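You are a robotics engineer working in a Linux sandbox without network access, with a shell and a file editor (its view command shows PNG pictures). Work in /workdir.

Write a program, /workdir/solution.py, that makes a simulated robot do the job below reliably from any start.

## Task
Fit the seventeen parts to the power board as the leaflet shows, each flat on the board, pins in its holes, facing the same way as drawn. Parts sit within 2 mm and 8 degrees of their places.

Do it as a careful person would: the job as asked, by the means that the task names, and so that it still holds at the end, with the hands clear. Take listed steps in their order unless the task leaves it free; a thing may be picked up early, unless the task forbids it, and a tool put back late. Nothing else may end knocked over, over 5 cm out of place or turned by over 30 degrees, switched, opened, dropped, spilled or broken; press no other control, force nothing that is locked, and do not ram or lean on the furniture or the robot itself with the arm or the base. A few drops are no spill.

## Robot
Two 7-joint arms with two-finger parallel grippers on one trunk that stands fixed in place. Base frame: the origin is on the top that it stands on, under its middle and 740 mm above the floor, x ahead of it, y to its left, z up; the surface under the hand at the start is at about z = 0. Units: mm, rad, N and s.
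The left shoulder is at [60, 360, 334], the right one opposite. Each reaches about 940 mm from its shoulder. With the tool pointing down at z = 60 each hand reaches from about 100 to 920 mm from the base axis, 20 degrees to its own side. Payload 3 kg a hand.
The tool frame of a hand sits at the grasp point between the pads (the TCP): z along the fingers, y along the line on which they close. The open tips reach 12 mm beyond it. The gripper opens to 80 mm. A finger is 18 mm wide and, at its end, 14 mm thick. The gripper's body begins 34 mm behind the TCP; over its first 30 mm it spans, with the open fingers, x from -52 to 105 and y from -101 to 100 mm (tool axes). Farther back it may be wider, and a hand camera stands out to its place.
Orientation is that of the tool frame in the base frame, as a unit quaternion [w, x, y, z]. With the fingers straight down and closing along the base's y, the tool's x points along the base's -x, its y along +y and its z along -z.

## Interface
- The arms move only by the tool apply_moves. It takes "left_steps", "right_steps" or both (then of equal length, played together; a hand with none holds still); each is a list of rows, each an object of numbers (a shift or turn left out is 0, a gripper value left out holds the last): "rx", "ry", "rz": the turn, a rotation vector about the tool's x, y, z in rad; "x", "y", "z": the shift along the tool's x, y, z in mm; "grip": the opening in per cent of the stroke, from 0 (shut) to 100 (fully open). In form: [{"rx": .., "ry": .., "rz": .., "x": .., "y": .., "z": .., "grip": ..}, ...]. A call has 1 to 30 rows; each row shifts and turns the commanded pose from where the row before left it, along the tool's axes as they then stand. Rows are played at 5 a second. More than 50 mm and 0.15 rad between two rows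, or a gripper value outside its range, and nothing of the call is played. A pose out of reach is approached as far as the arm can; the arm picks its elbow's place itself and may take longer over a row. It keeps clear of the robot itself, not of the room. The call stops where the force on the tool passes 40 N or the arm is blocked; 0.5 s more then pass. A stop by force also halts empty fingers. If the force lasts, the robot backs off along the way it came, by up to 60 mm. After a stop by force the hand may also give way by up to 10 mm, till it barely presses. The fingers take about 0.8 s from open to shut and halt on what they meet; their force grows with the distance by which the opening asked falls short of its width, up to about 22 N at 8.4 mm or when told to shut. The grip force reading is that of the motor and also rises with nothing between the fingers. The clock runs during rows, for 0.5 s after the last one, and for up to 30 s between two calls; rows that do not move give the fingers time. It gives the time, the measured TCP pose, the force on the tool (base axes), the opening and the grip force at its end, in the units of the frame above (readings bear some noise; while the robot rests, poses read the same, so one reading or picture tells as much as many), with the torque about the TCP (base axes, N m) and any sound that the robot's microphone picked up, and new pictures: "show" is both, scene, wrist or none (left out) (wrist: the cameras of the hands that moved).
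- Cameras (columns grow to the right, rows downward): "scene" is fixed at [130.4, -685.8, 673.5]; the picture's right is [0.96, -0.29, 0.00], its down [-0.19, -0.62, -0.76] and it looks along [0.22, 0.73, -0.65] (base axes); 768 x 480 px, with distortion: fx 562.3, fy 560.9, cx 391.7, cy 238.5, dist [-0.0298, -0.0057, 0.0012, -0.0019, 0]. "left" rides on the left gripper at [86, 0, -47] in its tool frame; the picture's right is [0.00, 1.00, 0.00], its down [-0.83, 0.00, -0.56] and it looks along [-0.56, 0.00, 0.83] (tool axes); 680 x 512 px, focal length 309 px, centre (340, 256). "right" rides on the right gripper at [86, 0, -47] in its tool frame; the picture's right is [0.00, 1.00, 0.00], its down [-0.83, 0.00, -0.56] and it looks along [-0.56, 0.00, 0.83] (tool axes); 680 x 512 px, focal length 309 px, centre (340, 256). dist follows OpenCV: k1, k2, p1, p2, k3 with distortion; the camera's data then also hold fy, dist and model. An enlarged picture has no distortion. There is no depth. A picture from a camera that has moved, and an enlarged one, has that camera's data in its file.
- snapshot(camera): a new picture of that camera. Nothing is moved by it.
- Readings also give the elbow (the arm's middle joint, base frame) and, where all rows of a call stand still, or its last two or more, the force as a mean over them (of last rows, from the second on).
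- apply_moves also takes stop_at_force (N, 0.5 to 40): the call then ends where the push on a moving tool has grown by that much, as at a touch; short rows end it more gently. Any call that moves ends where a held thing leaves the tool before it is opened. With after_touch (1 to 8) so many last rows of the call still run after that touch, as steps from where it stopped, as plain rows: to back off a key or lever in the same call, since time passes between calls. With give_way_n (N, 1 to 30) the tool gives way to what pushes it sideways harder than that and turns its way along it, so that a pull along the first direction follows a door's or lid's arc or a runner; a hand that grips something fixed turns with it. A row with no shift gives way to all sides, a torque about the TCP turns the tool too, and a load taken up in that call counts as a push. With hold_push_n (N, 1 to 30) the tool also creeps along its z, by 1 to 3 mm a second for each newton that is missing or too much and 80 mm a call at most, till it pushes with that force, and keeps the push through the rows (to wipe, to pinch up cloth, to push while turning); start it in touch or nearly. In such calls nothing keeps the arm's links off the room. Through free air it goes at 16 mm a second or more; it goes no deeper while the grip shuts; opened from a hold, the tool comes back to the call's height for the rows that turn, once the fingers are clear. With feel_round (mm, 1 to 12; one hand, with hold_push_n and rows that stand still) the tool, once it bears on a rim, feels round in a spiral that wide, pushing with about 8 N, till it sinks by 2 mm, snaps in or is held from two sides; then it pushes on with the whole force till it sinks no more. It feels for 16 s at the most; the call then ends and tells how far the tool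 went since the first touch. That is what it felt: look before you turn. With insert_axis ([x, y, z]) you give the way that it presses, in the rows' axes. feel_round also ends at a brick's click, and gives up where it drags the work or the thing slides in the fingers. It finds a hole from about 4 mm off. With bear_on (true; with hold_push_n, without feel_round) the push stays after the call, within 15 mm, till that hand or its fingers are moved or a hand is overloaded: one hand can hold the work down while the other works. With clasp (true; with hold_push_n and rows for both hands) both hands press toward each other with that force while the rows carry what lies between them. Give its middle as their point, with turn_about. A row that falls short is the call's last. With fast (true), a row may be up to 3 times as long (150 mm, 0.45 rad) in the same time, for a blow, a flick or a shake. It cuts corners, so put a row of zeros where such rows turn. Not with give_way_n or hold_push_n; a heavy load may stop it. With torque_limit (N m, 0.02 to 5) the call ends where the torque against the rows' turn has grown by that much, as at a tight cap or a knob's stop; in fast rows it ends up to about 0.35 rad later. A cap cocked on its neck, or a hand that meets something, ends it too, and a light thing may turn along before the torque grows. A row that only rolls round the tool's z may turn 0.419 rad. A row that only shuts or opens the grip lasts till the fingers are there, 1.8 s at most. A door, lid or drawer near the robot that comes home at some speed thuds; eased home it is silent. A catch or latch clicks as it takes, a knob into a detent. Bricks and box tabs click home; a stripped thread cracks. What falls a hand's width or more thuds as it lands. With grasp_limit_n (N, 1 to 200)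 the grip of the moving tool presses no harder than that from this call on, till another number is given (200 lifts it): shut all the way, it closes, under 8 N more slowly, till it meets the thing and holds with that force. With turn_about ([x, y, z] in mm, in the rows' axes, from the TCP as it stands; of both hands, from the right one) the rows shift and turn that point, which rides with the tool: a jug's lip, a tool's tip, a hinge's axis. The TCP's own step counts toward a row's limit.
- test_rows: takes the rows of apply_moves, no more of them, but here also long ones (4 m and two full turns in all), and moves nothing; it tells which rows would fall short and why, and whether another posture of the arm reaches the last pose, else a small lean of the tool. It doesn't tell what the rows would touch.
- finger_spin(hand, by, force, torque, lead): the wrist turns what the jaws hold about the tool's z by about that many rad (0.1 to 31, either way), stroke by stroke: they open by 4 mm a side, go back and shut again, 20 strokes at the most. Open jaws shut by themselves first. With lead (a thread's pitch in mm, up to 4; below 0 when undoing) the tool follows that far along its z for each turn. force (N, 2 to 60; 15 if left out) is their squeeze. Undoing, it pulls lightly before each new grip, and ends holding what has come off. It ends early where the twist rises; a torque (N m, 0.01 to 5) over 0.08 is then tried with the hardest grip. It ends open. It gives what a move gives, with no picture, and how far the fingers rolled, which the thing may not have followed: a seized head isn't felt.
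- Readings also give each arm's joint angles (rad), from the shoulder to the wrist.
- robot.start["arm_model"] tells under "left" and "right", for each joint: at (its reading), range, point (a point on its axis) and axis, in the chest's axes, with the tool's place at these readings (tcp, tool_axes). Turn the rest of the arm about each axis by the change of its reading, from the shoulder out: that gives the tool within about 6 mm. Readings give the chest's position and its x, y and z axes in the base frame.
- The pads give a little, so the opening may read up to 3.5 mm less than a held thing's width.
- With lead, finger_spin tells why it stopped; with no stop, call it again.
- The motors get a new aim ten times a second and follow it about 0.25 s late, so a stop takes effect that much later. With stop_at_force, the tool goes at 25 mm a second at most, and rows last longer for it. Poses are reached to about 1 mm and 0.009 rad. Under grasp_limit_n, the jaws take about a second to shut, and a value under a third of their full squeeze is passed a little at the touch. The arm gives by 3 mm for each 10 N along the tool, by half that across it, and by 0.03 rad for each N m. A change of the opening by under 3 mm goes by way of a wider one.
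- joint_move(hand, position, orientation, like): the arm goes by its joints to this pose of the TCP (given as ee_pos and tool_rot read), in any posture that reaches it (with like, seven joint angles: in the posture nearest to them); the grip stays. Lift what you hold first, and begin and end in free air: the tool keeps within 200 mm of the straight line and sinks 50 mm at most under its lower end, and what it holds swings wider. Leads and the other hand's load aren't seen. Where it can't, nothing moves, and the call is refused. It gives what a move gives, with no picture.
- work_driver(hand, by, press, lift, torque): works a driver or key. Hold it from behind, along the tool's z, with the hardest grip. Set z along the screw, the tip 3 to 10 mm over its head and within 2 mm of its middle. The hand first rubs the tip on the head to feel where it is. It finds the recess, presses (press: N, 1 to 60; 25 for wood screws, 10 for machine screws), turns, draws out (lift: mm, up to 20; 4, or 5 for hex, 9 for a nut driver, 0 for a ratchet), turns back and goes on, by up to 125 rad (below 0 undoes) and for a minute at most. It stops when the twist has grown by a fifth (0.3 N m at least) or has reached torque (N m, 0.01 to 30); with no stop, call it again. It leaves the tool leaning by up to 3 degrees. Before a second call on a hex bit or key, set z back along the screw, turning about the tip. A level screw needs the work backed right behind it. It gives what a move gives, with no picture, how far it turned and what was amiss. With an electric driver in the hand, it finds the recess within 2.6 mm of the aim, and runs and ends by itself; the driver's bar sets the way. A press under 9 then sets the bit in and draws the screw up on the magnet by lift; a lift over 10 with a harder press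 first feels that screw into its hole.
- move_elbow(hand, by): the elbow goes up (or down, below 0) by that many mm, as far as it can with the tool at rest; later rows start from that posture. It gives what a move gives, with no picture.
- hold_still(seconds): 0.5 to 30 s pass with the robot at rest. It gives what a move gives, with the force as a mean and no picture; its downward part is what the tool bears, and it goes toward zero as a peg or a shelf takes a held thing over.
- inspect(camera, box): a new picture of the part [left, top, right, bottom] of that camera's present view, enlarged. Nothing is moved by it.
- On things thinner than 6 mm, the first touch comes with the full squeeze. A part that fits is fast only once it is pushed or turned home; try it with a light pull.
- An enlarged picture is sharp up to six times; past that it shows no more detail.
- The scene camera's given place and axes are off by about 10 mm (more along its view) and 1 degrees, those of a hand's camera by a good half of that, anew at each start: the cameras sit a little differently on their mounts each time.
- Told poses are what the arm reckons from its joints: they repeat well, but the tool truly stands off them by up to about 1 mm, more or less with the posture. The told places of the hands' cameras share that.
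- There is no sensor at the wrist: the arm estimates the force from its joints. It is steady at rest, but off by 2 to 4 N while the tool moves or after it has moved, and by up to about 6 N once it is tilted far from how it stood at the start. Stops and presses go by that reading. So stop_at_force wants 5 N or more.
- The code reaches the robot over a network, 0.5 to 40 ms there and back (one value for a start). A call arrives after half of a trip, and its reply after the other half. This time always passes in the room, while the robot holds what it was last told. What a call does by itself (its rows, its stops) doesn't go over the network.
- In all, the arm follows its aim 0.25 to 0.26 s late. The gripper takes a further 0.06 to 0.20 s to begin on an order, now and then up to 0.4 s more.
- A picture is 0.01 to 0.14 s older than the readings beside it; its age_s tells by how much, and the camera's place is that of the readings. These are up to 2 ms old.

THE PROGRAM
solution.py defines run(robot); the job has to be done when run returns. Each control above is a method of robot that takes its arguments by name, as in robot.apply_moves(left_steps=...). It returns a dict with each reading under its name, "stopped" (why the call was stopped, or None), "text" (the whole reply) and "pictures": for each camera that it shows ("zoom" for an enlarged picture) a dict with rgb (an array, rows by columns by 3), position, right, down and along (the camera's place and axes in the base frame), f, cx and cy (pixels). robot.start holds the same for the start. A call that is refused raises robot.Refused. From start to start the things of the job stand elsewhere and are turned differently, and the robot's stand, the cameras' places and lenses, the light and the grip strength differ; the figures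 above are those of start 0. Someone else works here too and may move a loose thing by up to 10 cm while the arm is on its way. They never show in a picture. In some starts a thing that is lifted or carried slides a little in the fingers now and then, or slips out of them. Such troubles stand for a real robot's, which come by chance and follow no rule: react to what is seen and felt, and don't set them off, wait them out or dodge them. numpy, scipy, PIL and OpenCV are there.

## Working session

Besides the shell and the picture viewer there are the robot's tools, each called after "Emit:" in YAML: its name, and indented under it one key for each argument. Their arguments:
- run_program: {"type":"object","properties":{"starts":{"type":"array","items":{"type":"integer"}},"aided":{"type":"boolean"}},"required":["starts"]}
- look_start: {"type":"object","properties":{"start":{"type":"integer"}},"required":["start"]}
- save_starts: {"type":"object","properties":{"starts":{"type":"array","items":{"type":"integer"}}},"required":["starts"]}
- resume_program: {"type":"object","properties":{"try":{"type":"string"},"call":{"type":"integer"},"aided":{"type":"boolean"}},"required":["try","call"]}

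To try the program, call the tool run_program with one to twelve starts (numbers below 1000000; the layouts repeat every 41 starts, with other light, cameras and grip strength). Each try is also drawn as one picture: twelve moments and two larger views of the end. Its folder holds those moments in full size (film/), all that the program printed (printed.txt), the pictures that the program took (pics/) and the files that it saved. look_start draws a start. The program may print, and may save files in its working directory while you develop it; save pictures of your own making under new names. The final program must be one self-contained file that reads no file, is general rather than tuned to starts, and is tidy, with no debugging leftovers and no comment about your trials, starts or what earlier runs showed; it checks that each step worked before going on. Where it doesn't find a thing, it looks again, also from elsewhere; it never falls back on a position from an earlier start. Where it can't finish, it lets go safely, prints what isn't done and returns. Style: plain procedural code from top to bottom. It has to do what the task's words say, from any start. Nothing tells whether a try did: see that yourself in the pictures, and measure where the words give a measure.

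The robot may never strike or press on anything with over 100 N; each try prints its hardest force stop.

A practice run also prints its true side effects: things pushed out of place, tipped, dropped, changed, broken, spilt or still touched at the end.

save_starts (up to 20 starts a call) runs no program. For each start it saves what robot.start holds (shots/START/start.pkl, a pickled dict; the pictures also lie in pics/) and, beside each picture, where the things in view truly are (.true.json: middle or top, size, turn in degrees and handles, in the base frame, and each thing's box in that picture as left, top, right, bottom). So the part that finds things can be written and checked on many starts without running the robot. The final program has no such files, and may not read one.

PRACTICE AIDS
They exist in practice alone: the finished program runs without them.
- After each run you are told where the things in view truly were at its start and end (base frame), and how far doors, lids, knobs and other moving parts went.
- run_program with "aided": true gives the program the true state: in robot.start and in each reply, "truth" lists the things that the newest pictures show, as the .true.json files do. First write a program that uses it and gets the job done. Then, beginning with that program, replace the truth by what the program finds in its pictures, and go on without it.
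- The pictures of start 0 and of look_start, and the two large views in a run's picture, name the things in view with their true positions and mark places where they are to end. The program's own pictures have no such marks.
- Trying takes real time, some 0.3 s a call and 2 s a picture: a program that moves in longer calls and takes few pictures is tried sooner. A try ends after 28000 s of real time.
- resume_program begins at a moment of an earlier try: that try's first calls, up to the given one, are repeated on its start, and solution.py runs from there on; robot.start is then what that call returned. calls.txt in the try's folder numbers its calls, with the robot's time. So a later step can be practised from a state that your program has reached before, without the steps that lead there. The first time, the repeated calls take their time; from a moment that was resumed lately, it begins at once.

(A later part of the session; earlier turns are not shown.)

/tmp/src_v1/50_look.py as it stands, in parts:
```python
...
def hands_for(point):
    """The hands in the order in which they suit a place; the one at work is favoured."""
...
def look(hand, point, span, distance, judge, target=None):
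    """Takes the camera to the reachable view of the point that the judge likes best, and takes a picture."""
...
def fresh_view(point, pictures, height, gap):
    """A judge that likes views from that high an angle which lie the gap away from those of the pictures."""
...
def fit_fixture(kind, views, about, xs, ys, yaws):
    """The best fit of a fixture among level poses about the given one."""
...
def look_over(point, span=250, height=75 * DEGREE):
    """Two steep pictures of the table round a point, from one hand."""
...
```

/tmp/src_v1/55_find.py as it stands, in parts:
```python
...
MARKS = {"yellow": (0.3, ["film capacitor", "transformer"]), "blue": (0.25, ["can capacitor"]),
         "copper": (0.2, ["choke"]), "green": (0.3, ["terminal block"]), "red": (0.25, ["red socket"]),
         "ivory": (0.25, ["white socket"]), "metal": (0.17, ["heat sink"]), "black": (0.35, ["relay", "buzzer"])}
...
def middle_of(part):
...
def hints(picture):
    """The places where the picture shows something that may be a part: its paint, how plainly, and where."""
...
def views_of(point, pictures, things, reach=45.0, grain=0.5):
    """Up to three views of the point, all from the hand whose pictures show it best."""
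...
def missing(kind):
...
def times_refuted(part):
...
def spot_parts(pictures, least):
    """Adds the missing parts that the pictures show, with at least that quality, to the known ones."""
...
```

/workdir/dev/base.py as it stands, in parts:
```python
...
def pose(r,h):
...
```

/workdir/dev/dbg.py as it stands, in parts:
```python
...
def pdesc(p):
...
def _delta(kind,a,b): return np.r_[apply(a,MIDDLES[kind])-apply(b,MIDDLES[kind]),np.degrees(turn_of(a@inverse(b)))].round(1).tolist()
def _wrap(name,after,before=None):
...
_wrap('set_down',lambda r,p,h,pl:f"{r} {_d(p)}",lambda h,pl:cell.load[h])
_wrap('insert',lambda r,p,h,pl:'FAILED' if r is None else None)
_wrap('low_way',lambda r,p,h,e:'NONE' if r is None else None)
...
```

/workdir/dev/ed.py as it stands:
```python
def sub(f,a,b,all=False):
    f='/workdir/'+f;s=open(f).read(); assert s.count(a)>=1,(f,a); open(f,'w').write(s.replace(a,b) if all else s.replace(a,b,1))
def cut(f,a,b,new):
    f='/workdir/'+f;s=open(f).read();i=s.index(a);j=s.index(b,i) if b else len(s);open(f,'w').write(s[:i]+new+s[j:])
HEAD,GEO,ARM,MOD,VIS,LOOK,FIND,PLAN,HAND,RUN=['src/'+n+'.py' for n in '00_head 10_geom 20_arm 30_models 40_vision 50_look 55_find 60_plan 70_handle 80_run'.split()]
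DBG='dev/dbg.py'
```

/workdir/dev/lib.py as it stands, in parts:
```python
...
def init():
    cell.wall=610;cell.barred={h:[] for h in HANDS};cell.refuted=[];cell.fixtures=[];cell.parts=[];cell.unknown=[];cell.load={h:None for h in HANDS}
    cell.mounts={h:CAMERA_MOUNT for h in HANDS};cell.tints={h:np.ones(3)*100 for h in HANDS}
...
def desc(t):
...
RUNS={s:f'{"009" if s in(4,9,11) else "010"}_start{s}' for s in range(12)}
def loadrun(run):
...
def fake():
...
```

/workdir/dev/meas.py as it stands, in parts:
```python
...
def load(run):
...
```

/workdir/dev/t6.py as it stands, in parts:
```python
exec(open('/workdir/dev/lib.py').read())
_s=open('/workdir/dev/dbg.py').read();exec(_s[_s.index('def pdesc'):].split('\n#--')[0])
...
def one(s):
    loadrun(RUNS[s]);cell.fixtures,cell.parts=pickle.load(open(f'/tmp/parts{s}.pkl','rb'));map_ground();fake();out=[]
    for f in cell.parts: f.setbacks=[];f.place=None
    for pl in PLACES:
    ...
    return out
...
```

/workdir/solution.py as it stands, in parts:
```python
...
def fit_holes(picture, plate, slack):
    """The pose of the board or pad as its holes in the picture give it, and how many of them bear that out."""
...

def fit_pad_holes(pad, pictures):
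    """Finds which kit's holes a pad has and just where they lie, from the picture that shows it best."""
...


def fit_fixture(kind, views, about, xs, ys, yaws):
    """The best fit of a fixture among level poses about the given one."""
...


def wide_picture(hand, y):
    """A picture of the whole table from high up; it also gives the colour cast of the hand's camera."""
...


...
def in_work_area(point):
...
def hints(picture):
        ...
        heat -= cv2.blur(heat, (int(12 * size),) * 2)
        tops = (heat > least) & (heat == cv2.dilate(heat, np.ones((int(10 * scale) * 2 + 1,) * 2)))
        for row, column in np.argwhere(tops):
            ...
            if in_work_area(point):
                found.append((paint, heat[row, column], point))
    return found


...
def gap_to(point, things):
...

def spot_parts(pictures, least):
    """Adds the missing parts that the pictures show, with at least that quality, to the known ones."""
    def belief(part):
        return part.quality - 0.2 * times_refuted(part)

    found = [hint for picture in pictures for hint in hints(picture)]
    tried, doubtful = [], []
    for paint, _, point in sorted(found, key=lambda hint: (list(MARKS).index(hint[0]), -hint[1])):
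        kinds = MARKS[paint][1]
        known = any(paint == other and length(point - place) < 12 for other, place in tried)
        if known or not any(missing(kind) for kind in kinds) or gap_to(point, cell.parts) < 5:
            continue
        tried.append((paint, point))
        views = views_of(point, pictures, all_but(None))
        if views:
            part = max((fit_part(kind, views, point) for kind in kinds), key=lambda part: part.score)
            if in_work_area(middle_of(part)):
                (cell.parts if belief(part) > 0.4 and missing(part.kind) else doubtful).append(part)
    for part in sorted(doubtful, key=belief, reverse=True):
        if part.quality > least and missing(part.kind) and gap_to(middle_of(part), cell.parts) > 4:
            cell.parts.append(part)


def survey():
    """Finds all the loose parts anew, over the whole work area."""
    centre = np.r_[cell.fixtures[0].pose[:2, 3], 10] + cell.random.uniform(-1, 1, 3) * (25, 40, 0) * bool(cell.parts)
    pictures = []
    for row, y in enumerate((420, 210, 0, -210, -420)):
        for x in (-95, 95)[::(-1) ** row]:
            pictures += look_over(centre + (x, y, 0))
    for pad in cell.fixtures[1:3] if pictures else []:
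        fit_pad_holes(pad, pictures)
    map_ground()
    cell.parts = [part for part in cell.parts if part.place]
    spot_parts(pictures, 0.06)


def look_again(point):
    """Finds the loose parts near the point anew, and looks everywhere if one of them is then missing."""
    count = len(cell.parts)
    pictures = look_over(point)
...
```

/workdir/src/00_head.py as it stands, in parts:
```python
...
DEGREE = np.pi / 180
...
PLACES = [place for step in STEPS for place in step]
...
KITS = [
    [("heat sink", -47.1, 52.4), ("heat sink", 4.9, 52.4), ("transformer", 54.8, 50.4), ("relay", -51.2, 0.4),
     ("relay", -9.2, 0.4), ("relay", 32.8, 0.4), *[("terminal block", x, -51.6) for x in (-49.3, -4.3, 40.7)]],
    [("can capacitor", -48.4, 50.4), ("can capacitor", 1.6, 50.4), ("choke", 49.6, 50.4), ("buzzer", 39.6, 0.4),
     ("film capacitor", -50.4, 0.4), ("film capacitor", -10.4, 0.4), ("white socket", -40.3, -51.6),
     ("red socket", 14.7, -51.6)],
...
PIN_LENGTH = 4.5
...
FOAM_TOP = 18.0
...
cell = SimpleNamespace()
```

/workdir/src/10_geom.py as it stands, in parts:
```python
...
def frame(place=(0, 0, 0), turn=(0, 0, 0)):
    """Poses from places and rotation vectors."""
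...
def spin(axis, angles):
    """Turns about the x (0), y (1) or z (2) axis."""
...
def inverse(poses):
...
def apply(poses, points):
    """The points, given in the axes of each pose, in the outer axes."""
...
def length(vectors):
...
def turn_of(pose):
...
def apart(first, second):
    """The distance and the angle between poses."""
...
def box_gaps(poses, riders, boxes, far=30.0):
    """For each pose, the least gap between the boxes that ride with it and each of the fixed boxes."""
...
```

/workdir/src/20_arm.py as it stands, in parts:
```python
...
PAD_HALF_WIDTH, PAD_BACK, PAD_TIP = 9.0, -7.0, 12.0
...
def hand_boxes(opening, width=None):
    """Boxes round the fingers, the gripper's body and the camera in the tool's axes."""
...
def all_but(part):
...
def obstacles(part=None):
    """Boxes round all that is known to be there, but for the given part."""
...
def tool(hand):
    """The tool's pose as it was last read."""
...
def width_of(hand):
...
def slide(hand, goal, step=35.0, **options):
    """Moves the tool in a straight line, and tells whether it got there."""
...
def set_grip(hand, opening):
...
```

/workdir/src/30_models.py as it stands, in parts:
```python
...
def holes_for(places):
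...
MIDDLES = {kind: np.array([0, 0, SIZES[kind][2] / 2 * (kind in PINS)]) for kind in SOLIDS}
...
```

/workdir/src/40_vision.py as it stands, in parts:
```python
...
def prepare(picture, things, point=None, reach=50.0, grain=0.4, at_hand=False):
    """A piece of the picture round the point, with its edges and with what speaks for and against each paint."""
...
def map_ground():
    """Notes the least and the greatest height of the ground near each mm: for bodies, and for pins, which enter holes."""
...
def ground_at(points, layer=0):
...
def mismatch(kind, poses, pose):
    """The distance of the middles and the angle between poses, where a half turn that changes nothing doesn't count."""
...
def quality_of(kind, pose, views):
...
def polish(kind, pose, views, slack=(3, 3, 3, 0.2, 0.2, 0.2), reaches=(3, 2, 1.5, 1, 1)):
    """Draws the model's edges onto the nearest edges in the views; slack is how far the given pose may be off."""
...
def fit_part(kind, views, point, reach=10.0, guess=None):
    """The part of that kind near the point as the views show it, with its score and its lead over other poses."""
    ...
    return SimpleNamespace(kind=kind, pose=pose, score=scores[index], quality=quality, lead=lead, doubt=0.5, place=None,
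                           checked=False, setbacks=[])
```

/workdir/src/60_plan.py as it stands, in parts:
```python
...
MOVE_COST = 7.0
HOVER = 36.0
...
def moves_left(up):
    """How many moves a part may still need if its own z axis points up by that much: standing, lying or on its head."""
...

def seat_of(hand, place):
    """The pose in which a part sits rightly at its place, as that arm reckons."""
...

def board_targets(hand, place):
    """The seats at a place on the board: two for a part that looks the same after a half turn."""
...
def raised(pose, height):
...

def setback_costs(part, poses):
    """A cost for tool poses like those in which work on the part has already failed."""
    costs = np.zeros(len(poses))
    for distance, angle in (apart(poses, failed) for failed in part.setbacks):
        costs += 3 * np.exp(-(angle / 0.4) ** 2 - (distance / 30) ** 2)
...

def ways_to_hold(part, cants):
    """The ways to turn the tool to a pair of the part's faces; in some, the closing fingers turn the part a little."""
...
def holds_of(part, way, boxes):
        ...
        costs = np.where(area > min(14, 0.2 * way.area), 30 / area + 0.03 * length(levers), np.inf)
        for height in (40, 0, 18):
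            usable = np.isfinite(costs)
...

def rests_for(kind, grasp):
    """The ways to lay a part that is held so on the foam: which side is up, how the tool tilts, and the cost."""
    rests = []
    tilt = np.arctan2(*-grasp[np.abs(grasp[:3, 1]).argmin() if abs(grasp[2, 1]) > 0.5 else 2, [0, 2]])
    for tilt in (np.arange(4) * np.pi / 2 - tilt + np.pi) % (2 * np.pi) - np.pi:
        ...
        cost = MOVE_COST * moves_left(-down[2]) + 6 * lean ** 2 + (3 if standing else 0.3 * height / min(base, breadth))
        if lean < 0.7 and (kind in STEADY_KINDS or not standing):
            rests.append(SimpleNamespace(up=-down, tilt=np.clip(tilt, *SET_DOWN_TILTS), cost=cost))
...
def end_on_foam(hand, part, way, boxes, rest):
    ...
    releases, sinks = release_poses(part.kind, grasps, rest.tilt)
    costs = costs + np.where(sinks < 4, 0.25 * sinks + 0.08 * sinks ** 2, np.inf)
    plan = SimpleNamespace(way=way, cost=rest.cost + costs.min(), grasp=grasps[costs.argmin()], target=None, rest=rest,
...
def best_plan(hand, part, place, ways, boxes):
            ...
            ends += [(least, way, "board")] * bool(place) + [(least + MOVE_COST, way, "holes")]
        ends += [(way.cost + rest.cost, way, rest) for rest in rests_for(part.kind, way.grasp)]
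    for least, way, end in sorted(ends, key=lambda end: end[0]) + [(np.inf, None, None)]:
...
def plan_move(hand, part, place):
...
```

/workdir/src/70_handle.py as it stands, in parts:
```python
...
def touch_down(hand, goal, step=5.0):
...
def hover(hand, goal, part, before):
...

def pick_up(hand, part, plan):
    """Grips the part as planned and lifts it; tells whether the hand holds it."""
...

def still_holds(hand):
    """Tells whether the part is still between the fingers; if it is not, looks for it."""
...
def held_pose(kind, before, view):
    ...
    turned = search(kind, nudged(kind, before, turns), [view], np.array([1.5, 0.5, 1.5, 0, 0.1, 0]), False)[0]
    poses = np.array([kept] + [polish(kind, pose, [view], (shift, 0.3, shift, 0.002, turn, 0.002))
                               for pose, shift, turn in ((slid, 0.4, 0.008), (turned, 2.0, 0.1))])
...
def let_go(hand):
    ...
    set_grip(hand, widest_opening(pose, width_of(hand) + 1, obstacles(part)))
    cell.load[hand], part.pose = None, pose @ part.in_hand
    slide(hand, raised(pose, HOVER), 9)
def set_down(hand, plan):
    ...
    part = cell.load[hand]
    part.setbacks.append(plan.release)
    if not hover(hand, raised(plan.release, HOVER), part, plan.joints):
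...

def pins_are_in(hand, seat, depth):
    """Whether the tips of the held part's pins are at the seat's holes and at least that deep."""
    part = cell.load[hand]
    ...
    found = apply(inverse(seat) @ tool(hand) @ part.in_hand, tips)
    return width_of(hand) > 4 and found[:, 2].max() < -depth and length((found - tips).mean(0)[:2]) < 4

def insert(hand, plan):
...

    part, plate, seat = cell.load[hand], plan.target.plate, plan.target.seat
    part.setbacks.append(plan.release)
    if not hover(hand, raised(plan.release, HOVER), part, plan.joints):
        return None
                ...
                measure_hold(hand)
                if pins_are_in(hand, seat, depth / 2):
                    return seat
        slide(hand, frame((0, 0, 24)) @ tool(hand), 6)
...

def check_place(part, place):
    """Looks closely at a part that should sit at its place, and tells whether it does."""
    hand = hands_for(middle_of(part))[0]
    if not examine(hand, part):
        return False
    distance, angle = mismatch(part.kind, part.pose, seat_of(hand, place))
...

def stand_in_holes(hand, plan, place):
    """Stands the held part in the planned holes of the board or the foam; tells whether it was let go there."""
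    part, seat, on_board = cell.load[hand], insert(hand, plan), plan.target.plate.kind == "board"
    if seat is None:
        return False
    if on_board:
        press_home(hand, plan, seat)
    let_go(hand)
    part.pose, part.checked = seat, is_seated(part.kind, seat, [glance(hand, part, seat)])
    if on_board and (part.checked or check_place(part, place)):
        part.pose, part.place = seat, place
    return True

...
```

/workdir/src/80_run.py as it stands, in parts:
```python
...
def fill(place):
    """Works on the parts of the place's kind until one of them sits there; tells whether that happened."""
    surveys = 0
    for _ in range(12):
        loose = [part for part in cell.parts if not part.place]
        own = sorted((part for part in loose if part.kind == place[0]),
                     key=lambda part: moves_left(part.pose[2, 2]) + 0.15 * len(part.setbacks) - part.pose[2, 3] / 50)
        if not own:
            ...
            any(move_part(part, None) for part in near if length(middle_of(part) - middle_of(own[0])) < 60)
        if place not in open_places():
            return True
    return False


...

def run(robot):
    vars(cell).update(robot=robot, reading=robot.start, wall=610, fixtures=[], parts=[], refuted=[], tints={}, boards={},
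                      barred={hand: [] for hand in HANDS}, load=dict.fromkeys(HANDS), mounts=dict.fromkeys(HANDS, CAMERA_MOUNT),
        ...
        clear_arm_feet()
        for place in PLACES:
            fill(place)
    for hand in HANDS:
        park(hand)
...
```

```bash
cd /workdir; cat > /tmp/e.py <<'E'
exec(open('/workdir/dev/ed.py').read())
sub(VIS,'at_hand','lenient',True)
sub(VIS,'checked=False, setbacks=[])','checked=False, laid=False)')
sub(HAND,'''(shift, 0.3, shift, 0.002, turn, 0.002))''','''(shift, 0.3, shift, turn / 4, turn, turn / 4))''')
# pads
cut(LOOK,'def fit_pad_holes','def fit_fixture','')
sub(LOOK,'def wide_picture','''def is_over(pad, points, margin=0.0):
    return np.all(np.abs(apply(inverse(pad.pose), points))[..., :2] < np.add((80, 76.5), margin), -1)


def find_pad(hand, pad):
    """Finds just where a foam pad lies now, since it slides easily, and which kit's holes it has."""
    centre, steps = np.r_[pad.pose[:2, 3], FOAM_TOP], range(-100, 101, 20)
    picture = look(hand, centre, 250, 250, fresh_view(centre, [], 70 * DEGREE, 0))
    if picture is None:
        return
    view = prepare(picture, [thing for thing in cell.fixtures if thing is not pad], centre, 1000, 1.2)
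    rough = fit_fixture("pad", [view], frame(centre, turn_of(pad.pose) * (0, 0, 1)), steps, steps, range(-36, 37, 12))
    kits = [SimpleNamespace(kind="pad", pose=rough.pose, holes=holes_for(kit)) for kit in KITS]
    poses, counts = zip(*[fit_holes(picture, kit, (3, 3, 0.1, 1e-4, 1e-4, 0.03)) for kit in kits])
    if max(counts) > 5:
        shift = poses[np.argmax(counts)] @ inverse(pad.pose)
        for thing in [part for part in cell.parts if is_over(pad, middle_of(part))] + [pad]:
            thing.pose = shift @ thing.pose
        pad.holes = kits[np.argmax(counts)].holes
        map_ground()


def find_pads_near(hand, point):
    for pad in cell.fixtures[1:3]:
        if is_over(pad, point, 45):
            find_pad(hand, pad)


def wide_picture''')
cut(FIND,'def spot_parts',None,'''def spot_parts(pictures, least):
    """Adds the missing parts that the pictures show, with at least that quality, to the known ones."""
    def belief(part):
        return part.quality - 0.15 * times_refuted(part)

    found = [hint for picture in pictures for hint in hints(picture)]
    tried, doubtful = [], []
    for paint, _, point in sorted(found, key=lambda hint: (hint[1] < 1, list(MARKS).index(hint[0]), -hint[1])):
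        kinds = MARKS[paint][1]
        known = any(paint == other and length(point - place) < 12 for other, place in tried)
        if known or not any(missing(kind) for kind in kinds) or gap_to(point, cell.parts) < 5:
            continue
        tried.append((paint, point))
        views = views_of(point, pictures, all_but(None))
        if views:
            part = max((fit_part(kind, views, point) for kind in kinds), key=lambda part: part.score)
            if in_work_area(middle_of(part)) and times_refuted(part) < 2 + 2 * (part.quality > 0.4):
                (cell.parts if belief(part) > 0.4 and missing(part.kind) else doubtful).append(part)
    for part in sorted(doubtful, key=belief, reverse=True):
        if part.quality > least and missing(part.kind) and gap_to(middle_of(part), cell.parts) > 4:
            cell.parts.append(part)


def survey():
    """Finds the pads and all the loose parts anew, over the whole work area; each time from other places."""
    centre = np.r_[cell.fixtures[0].pose[:2, 3], 10] + cell.random.uniform(-1, 1, 3) * (35, 60, 0) * bool(cell.parts)
    pictures = []
    for row, y in enumerate((420, 210, 0, -210, -420)):
        for x in (-95, 95)[::(-1) ** row]:
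            pictures += look_over(centre + (x, y, 0))
        if row % 2:
            pad = cell.fixtures[1 + row // 2]
            find_pad(hands_for(pad.pose[:3, 3])[0], pad)
    cell.parts = [part for part in cell.parts if part.place]
    spot_parts(pictures, 0.06)


def look_again(point, sure=True):
    """Finds the loose parts near the point anew, and looks everywhere if one that was surely there is then missing."""
    count = len(cell.parts)
    find_pads_near(hands_for(point)[0], point)
    pictures = look_over(point)
    cell.parts = [part for part in cell.parts if part.place or length(middle_of(part) - point) > 60]
    spot_parts(pictures, 0.22)
    if len(cell.parts) < count - (not sure):
        survey()


def seat_of(hand, place):
    """The pose in which a part sits rightly at its place, as that arm reckons."""
    return cell.boards[hand].pose @ frame((*place[1:], 0))


def open_places():
    return [place for place in PLACES if not any(part.place == place for part in cell.parts)]


def examine(hand, part):
    """Finds a part's pose from close by, and its place if it sits at one; tells whether it is where it was thought."""
    find_pads_near(hand, middle_of(part))
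    point, views, seen, part.place = middle_of(part), [], part, None
    for height in np.radians((58, 52, 42, 42)):
        picture = look(hand, point, 85, 150, fresh_view(point, views, height, 58 * DEGREE), part)
        views += [prepare(picture, all_but(part), point, 42, lenient=ground_at(point)[1] > 20)] if picture else []
        if picture and len(views) > 1:
            seen = fit_part(part.kind, views, point, 8, seen.pose)
            if seen.quality < 0.1 or seen.lead > 13 and seen.quality > 0.3:
                break
    if seen.quality < (0.15 if times_refuted(part) or part.laid else 0.3):
        cell.refuted += [(part.kind, point)] * (1 + (seen.quality < 0.1))
        look_again(point, part.quality > 0.3)
        return False
    part.pose, part.quality = seen.pose, seen.quality
    for place in open_places():
        distance, angle = mismatch(part.kind, part.pose, seat_of(hand, place))
        if place[0] == part.kind and distance < 2.4 and angle < 7 * DEGREE:
            part.place = place
    return True


''')
sub(FIND,'tops = (heat > least) &','tops = (heat > 0.6 * least) &')
sub(FIND,'(paint, heat[row, column], point)','(paint, heat[row, column] / least, point)')
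sub(FIND,'for paint, _, point in sorted(found','for paint, plainness, point in sorted(found')
sub(FIND,'''        if known or not any(missing(kind) for kind in kinds) or''','''        likely = [part.kind for part in doubtful if belief(part) > 0.25 and plainness < 1]
        if known or not any(missing(kind) > likely.count(kind) for kind in kinds) or''')
cut(PLAN,'def seat_of','def board_targets','')
sub(PLAN,'''def setback_costs(part, poses):
    """A cost for tool poses like those in which work on the part has already failed."""''','''def tries_at(part):
    return sum(length(pose[:3, 3] - middle_of(part)) < 30 for pose in cell.tried)


def setback_costs(poses):
    """A cost for tool poses like those that have already been tried for the present place."""''')
sub(PLAN,'for failed in part.setbacks','for tried in cell.tried');sub(PLAN,'apart(poses, failed)','apart(poses, tried)')
sub(PLAN,'setback_costs(part, ','setback_costs(',True)
sub(PLAN,'''def ways_to_hold''','''def holding_pad(part):
    """The pad in whose foam the part's pins may be stuck."""
    tips = apply(part.pose, cell.models[part.kind].tips)
    sunk = (tips[:, 2] < FOAM_TOP - 1.5) & (tips[:, 2] > 6) & (part.pose[2, 2] > 0.75) & (not part.laid)
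    return next((pad for pad in cell.fixtures[1:3] if np.any(sunk & is_over(pad, tips, 2))), None)


def fulcrum(pad, pose, width):
    """The side of the finger that is farther in over the pad, the pose of its tip's outer edge, and how far in that is."""
    edges = pose @ frame([(0, side * (width / 2 + 14), PAD_TIP) for side in (1, -1)])
    depths = ((80, 76.5) - np.abs(inverse(pad.pose) @ edges)[:, :2, 3]).min(1)
    return (1, -1)[depths.argmax()], edges[depths.argmax()], depths.max()


def ways_to_hold''')
sub(PLAN,'''        for height in (40, 0, 18):''','''        pad = holding_pad(part)
        if pad:
            costs += 0.7 * np.abs(tips[rises < 2] - FOAM_TOP) + 0.3 * max(16 - fulcrum(pad, pick, way.width)[2], 0)
        for height in (40, 0, 18):''')
sub(PLAN,'np.where(sinks < 4,','np.where(sinks < (15 if cell.load[hand] else 4),')
sub(PLAN,'''        ends += [(way.cost + rest.cost, way, rest) for rest in rests_for(part.kind, way.grasp)]''','''        ends += [(way.cost + rest.cost, way, rest) for rest in rests_for(part, way.grasp)]''')
sub(PLAN,'''def rests_for(kind, grasp):''','def rests_for(part, grasp):')
sub(PLAN,'''    rests = []
''','''    kind, rests = part.kind, []
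''')
sub(PLAN,'''        if lean < 0.7 and''','''        cost += MOVE_COST * (part.laid and moves_left(-down[2]) >= moves_left(part.pose[2, 2]))
        if lean < 0.7 and''')
# handling
cut(HAND,'def pick_up','def still_holds','''def pry(hand, pad):
    """Levers the gripped part out of the foam over the tip of one finger, which holds the pad down meanwhile."""
    side, edge, _ = fulcrum(pad, tool(hand), width_of(hand))
    pressed = frame((0, 0, np.clip(FOAM_TOP - 2 - edge[2, 3], -6, 0))) @ edge
    goals = pressed @ spin(0, side * np.radians(np.arange(8, 27, 2))) @ inverse(edge) @ tool(hand)
    clear = box_gaps(goals, hand_boxes(width_of(hand))[6:], obstacles(cell.load[hand])).min(1) > 1
    slide(hand, goals[max(clear.sum() - 1, 0)], 0.7)


def pick_up(hand, part, plan):
    """Grips the part as planned and lifts it; tells whether the hand holds it."""
    way, pick, pad = plan.way, plan.way.held @ plan.grasp, holding_pad(part)
    opening = widest_opening(pick, way.span, obstacles(part))
    set_grip(hand, opening)
    if not hover(hand, raised(pick, HOVER), part, way.joints):
        return False
    view = glance(hand, part, part.pose)
    seen = polish(part.kind, part.pose, [view], (0.3, 0.3, 0.1, 0.003, 0.003, 0.01), (4, 3, 2, 1.5, 1))
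    shift = apply(seen, MIDDLES[part.kind]) - middle_of(part)
    if quality_of(part.kind, seen, [view]) < 0.2 - 0.05 * tries_at(part) or length(shift) > 3.5:
        return False
    pick = frame(shift) @ pick
    slide(hand, raised(pick, 22), 8)
    if touch_down(hand, pick) < min(3 + 2 * tries_at(part), 7):
        if cell.reading["stopped"]:
            slide(hand, raised(tool(hand), 1.2))
        part.in_hand, planned = inverse(tool(hand)) @ pick @ inverse(plan.grasp), inverse(plan.grasp)
        set_grip(hand, 0)
        # A finger that is meant to bear on the pins' tips may pass between them.
        excess = width_of(hand) + 0.8 - way.width
        part.in_hand[1, 3] = planned[1, 3] + planned[1, 2] * excess / 2
        if -3 - PIN_LENGTH * abs(planned[1, 2]) < excess < 3:
            cell.load[hand], part.views = part, []
            if pad:
                pry(hand, pad)
            slide(hand, frame((0, 0, 12)) @ cell.aim[hand], 6)
            slide(hand, frame((0, 0, 40)) @ pick, 14)
            return still_holds(hand)
        set_grip(hand, max(opening, width_of(hand) + 5))
    slide(hand, raised(pick, 45), 12)
    look_again(middle_of(part))
    return False


''')
sub(HAND,'part.setbacks.append(','cell.tried.append(',True)
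sub(HAND,'cell.load[hand], part.pose = None, pose @ part.in_hand','cell.load[hand], part.pose, part.laid = None, pose @ part.in_hand, True')
sub(HAND,'def pins_are_in(hand, seat, depth):\n    """Whether the tips of the held part\'s pins are at the seat\'s holes and at least that deep."""','def pins_are_in(hand, seat, depth, play):\n    """Whether the tips of the held part\'s pins are at least that deep, and within the play of the seat\'s holes."""')
sub(HAND,'.mean(0)[:2]) < 4','.mean(0)[:2]) < play')
sub(HAND,'pins_are_in(hand, seat, depth)','pins_are_in(hand, seat, depth, play)',True)
sub(HAND,'''pins_are_in(hand, seat, depth / 2):
                    return seat''','''pins_are_in(hand, seat, depth / 2, play):
                    dragged = (tool(hand) @ part.in_hand - seat)[:2, 3] * (plate.kind == "pad")
                    return frame((*dragged, 0)) @ seat''')
sub(HAND,'''    part, plate, seat = cell.load[hand], plan.target.plate, plan.target.seat
''','''    part, plate, seat = cell.load[hand], plan.target.plate, plan.target.seat
    play = 3.5 if plate.kind == "board" else 18
''')
cut(HAND,'def check_place','def stand_in_holes','')
sub(HAND,'''    if seat is None:
        return False
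    if on_board:
        press''','''    if seat is None:
        find_pads_near(hand, plan.target.seat[:3, 3])
        return False
    if on_board:
        press''')
sub(HAND,'''    part.pose, part.checked = seat, is_seated(part.kind, seat, [glance(hand, part, seat)])
    if on_board and (part.checked or check_place(part, place)):
        part.pose, part.place = seat, place
''','''    part.checked = is_seated(part.kind, seat, [glance(hand, part, seat)]) and apart(seat, plan.target.seat)[0] < 5
    part.pose = seat if part.checked else plan.target.seat
    if on_board and part.checked:
        part.place = place
    elif on_board:
        examine(hand, part)
''')
sub(HAND,'if not examine(hand, part):\n            return True','if not examine(hand, part) or part.place:\n            return True')
sub(RUN,'''    surveys = 0
    for _ in range(12):
''','''    surveys, cell.tried = 0, []
    for _ in range(12):
        if place not in open_places():
            break
''')
sub(RUN,'''        if place not in open_places():
            return True
    return False
''','''    return place not in open_places()
''')
sub(RUN,'0.15 * len(part.setbacks)','0.3 * tries_at(part)')
sub(RUN,'refuted=[],','refuted=[], tried=[],')
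sub(RUN,'def run(robot)','''def check_board():
    """Looks at each half of the board from three sides, and closely at any part that doesn't seem to sit right."""
    for side in (1, -1):
        point, pictures = apply(cell.fixtures[0].pose, (58 * side, 0, 12)), []
        hand = hands_for(point)[0]
        for _ in range(3):
            picture = look(hand, point, 170, 230, fresh_view(point, pictures, 58 * DEGREE, 45 * DEGREE))
            pictures += [picture] * (picture is not None)
        for part in [part for part in cell.parts if part.place and part.place[1] * side > 0]:
            views = [prepare(picture, all_but(part), middle_of(part), 40, lenient=True) for picture in pictures]
            if not views or not is_seated(part.kind, seat_of(hand, part.place), views):
                part.checked = False
                examine(hand, part)


def run(robot)''')
sub(RUN,'''        for place in PLACES:
            fill(place)
''','''        for _ in range(3):
            for place in open_places():
                fill(place)
            check_board()
            if not open_places():
                break
''')
sub(DBG,"_wrap('insert',","_wrap('pry',lambda r,p,h,pad:f\"{(tool(h)-p)[:3,3]} a{np.degrees(apart(tool(h),p)[1]):.0f} F{cell.reading[h+'_contact_force']} w{width_of(h)}\",lambda h,pad:tool(h))\n_wrap('find_pad',lambda r,p,h,pad:f\"{h[0]} {pad.pose[1,3]:.0f} {_delta('pad',pad.pose,p)}\" if apart(pad.pose,p)[0]>4 else 'LOST' if apart(pad.pose,p)[0]==0 else None,lambda h,pad:pad.pose.copy())\n_wrap('check_board',lambda r,p:f'{open_places()}')\n_wrap('insert',")
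sub('dev/t6.py','f.setbacks=[];','f.laid=False;cell.tried=[];')
sub('dev/lib.py','cell.refuted=[];','cell.refuted=[];cell.tried=[];')
E
python3 /tmp/e.py; cat > /tmp/p9.py <<'E'
exec(open('/workdir/dev/lib.py').read())
for s in range(12):
    loadrun(RUNS[s]);cell.fixtures,cell.parts=pickle.load(open(f'/tmp/parts{s}.pkl','rb'));map_ground();fake()
    for f in cell.parts: f.laid=False;f.place=None
    for f in cell.parts:
        pad=holding_pad(f)
        if pad:
            h=hands_for(middle_of(f))[0];p=plan_move(h,f,[p for p in PLACES if p[0]==f.kind][0]);k=p.way.held@p.grasp
            print(s,desc(f),pdesc(p),fulcrum(pad,k,p.way.width)[1][2,3].round(1),fulcrum(pad,k,p.way.width)[2].round(),apply(inverse(pad.pose)@f.pose,cell.models[f.kind].tips).round(1).tolist())
E
python3 /tmp/p9.py; cat dev/t5.py
```

```text
0 can capa [ 354.6 -245.4   31.6] yaw -155.9 tilt 1.7 s 149 q 0.53 lead 36 BOARD c5.8 w22/22 t1,-1>-0 l0 20.4 24.0 [[75.3, 45.9, -4.6], [84.3, 50.4, -4.7]]
2 red sock [ 372.  -108.8   22. ] yaw 87.8 tilt 1.5 s 37 q 0.50 lead 4 BOARD c3.6 w10/10 t-1,-0>-0 l0 19.8 51.0 [[-22.7, 44.3, -4.6], [-30.6, 44.1, -4.8]]
7 white so [ 228.  -164.5   23.3] yaw 40.6 tilt 1.7 s 87 q 0.61 lead 27 BOARD c5.1 w10/10 t-12,-2>-11 l0 21.4 14.0 [[-73.2, -77.4, -3.4], [-83.6, -65.3, -3.5]]
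10 film cap [ 180.4 -199.5   27.1] yaw 149.6 tilt 0.8 s 137 q 0.74 lead 10 BOARD c9.0 w11/11 t34,-1>31 l-3 25.0 19.0 [[-81.2, -67.6, -3.7], [-61.8, -77.9, -3.4]]
11 relay    [321.8 -34.   24.3] yaw 26.7 tilt 1.4 s 146 q 0.55 lead 77 BOARD c6.7 w29/29 t-1,-1>-0 l0 20.1 21.0 [[-74.8, 13.2, -4.5], [-92.8, 0.1, -4.1], [-96.2, 6.8, -4.2]]
exec(open('/workdir/dev/lib.py').read())
from multiprocessing import Pool
def one(s):
    P=loadrun(RUNS[s]);T=[p for p in P if p.tag=='tile'];tr=[];cell.refuted=[]
    for p in P:
        if isinstance(p.tag,dict) and p.tag not in tr: tr.append(p.tag)
    t0=time.time();[fit_pad_holes(p,T) for p in cell.fixtures[1:3]];map_ground();spot_parts(T,0.06);msg=[]
    for t in tr:
        fs=[f for f in cell.parts if f.kind==NAME[t['name']] and length(middle_of(f)-t['centre'])<15]
        if not fs: msg.append(('MISS',t['name'],t['centre']));continue
        d,ti,y=errs(fs[0],t)
        if length(d)>3 or abs(ti)>8 or abs(y)>8: msg.append((t['name'],d.round().tolist(),round(ti),round(y),round(float(fs[0].quality),2),round(fs[0].lead)))
    w=min(cell.parts,key=lambda f:f.quality)
    print(s,len(cell.parts),round(time.time()-t0),w.kind,round(w.quality,2),msg,flush=True)
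    pickle.dump((cell.fixtures,cell.parts),open(f'/tmp/parts{s}.pkl','wb'))
Pool(2).map(one,range(12),1)
```

```bash
cd /workdir; ls; wc -l src/* dev/*; cat dev/mk.sh; cat src/00_head* src/10_geom*
```

```text
dev
pics
runs
shots
solution.py
src
start0
    59 src/00_head.py
    92 src/10_geom.py
   329 src/20_arm.py
   164 src/30_models.py
   338 src/40_vision.py
   222 src/50_look.py
   143 src/55_find.py
   332 src/60_plan.py
   257 src/70_handle.py
    62 src/80_run.py
    55 dev/base.py
    15 dev/cal0.py
    29 dev/cal1.py
    66 dev/cal2.py
     1 dev/cal_start0.pkl
    94 dev/dbg.py
    52 dev/dims.py
    19 dev/dims2.py
     6 dev/ed.py
    13 dev/exp.py
    11 dev/feels.py
    16 dev/kin.py
     3 dev/lg.sh
    71 dev/lib.py
    21 dev/meas.py
     2 dev/mk.sh
    16 dev/mont.py
    18 dev/pads.py
    11 dev/see.py
    13 dev/sm.py
    23 dev/t1.py
    13 dev/t2.py
    26 dev/t3.py
    20 dev/t4.py
    16 dev/t5.py
    20 dev/t6.py
    20 dev/t7.py
  2668 total
#!/bin/bash
cd /workdir; cat src/*.py > solution.py; [ "$1" = final ] || cat dev/dbg.py $1 >> solution.py; python3 -c "import ast;ast.parse(open('solution.py').read())"; wc -l solution.py
"""Fits the seventeen parts to the power board in the leaflet's order.

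The hand cameras find the board, the foam pads, the leaflet and the parts by matching small solid models to the
pictures. A part that does not stand on its pins is first stood up on a foam pad. It is then lined up over its holes
by sight, pressed home and checked. Lengths are in mm, angles in rad, and a pose is a 4 x 4 matrix in the base frame.
"""
import functools
import itertools
from types import SimpleNamespace

import cv2
import numpy as np
from scipy.optimize import least_squares
from scipy.sparse.csgraph import dijkstra
from scipy.spatial import ConvexHull
from scipy.spatial.transform import Rotation

DEGREE = np.pi / 180
HANDS = ("left", "right")
SIDE = {"left": 1, "right": -1}

# The leaflet's steps: the kind of part and its place on the board. A fitted part's axes are those of the board.
STEPS = [
    [("buzzer", 58, 0), ("white socket", 95, -29), ("red socket", 95, -58)],
    [("terminal block", -92, -52), ("terminal block", -16, -52), ("terminal block", -54, -52)],
    [("relay", -92, -3), ("relay", -54, -3), ("relay", -16, -3)],
    [("choke", 22, -3), ("film capacitor", 22, -48), ("film capacitor", 54, -48)],
    [("transformer", 22, 46), ("can capacitor", 97, 9), ("can capacitor", 75, 49)],
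    [("heat sink", -88, 48), ("heat sink", -34, 48)],
]
PLACES = [place for step in STEPS for place in step]
# The places for which each of the two foam pads has holes.
KITS = [
    [("heat sink", -47.1, 52.4), ("heat sink", 4.9, 52.4), ("transformer", 54.8, 50.4), ("relay", -51.2, 0.4),
     ("relay", -9.2, 0.4), ("relay", 32.8, 0.4), *[("terminal block", x, -51.6) for x in (-49.3, -4.3, 40.7)]],
    [("can capacitor", -48.4, 50.4), ("can capacitor", 1.6, 50.4), ("choke", 49.6, 50.4), ("buzzer", 39.6, 0.4),
     ("film capacitor", -50.4, 0.4), ("film capacitor", -10.4, 0.4), ("white socket", -40.3, -51.6),
     ("red socket", 14.7, -51.6)],
]
PINS = {
    "buzzer": [(-5, 0), (5, 0)],
    "white socket": [(-8, 0), (8, 0)],
    "red socket": [(-4, 0), (4, 0)],
    "terminal block": [(-7.5, 0), (7.5, 0)],
    "relay": [(0, -11), (-3.75, 11), (3.75, 11)],
    "choke": [(-7.5, -5), (7.5, -5), (-7.5, 5), (7.5, 5)],
    "film capacitor": [(0, -11), (0, 11)],
    "transformer": [(-12, -9), (12, -9), (-6, 9), (6, 9)],
    "can capacitor": [(0, -5), (0, 5)],
    "heat sink": [(-12.5, 0), (12.5, 0)],
}
PIN_LENGTH = 4.5
BOARD_TOP = 24.0
FOAM_TOP = 18.0

# What the program knows at present: filled in by run().
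cell = SimpleNamespace()


# ---------------------------------------------------------------- geometry

def frame(place=(0, 0, 0), turn=(0, 0, 0)):
    """Poses from places and rotation vectors."""
    place, turn = np.broadcast_arrays(np.asarray(place, float), np.asarray(turn, float))
    poses = np.zeros(place.shape[:-1] + (4, 4))
    poses[..., :3, :3] = Rotation.from_rotvec(turn.reshape(-1, 3).copy()).as_matrix().reshape(place.shape + (3,))
    poses[..., :3, 3] = place
    poses[..., 3, 3] = 1
    return poses


def spin(axis, angles):
    """Turns about the x (0), y (1) or z (2) axis."""
    return frame(turn=np.multiply.outer(angles, np.eye(3)[axis]))


def inverse(poses):
    return np.linalg.inv(poses)


def apply(poses, points):
    """The points, given in the axes of each pose, in the outer axes."""
    points = np.asarray(points)
    if points.ndim == 1:
        return poses[..., :3, :3] @ points + poses[..., :3, 3]
    return points @ poses[..., :3, :3].swapaxes(-1, -2) + poses[..., None, :3, 3]


def length(vectors):
    return np.linalg.norm(vectors, axis=-1)


def unit(vectors):
    return vectors / np.maximum(length(vectors), 1e-9)[..., None]


def turn_of(pose):
    return Rotation.from_matrix(pose[..., :3, :3]).as_rotvec()


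def apart(first, second):
    """The distance and the angle between poses."""
    trace = (first[..., :3, :3] * second[..., :3, :3]).sum((-1, -2))
    return length(first[..., :3, 3] - second[..., :3, 3]), np.arccos(np.clip((trace - 1) / 2, -1, 1))


def grid(*values):
    """Every combination of the given values, one in a row."""
    return np.array(list(itertools.product(*values)), float)


def box(xs, ys, zs, pose=np.eye(4), margin=0.0):
    """A box that spans the given ranges in the axes of the pose and is rounded outward by the margin."""
    spans = np.array([xs, ys, zs], float)
    return pose @ frame(spans.mean(1)), np.abs(spans[:, 1] - spans[:, 0]) / 2, margin


def stacked(boxes):
    return [np.array(column) for column in zip(*boxes)]


def point_gaps(points, boxes):
    """The distance from each point to each box."""
    poses, halves, margins = stacked(boxes)
    into = inverse(poses)
    beyond = [np.maximum(np.abs(points @ into[:, axis, :3].T + into[:, axis, 3]) - halves[:, axis], 0) for axis in range(3)]
    return np.sqrt(sum(np.square(beyond))) - margins


def box_gaps(poses, riders, boxes, far=30.0):
    """For each pose, the least gap between the boxes that ride with it and each of the fixed boxes."""
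    own, own_halves, own_margins = stacked(riders)
    fixed, halves, margins = stacked(boxes)
    moved = poses[:, None] @ own
    rough = point_gaps(moved[..., :3, 3].reshape(-1, 3), boxes).reshape(len(poses), len(riders), len(boxes))
    at, rider, other = np.nonzero(rough - (length(own_halves) + own_margins)[:, None] < far)
    relative = inverse(fixed)[other] @ moved[at, rider]
    spans = halves[other] + np.einsum("nij,nj->ni", np.abs(relative[:, :3, :3]), own_halves[rider])
    near = (np.abs(relative[:, :3, 3]) - spans).max(1) - margins[other] - own_margins[rider] < far
    at, rider, other, relative = at[near], rider[near], other[near], relative[near]
    turned = relative[:, :3, :3].swapaxes(1, 2)
    plain = np.broadcast_to(np.eye(3), turned.shape)
    crossed = unit(np.cross(plain[:, :, None], turned[:, None]).reshape(-1, 9, 3) + 1e-7)
    axes = np.concatenate([plain, turned, crossed], 1)
    spans = np.abs(axes) @ halves[other, :, None] + np.abs(axes @ relative[:, :3, :3]) @ own_halves[rider, :, None]
    parted = (np.abs(axes @ relative[:, :3, 3:]) - spans).max((1, 2), initial=-np.inf)
    gaps = np.full((len(poses), len(boxes)), far)
    np.minimum.at(gaps, (at, other), parted - margins[other] - own_margins[rider])
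    return gaps
```

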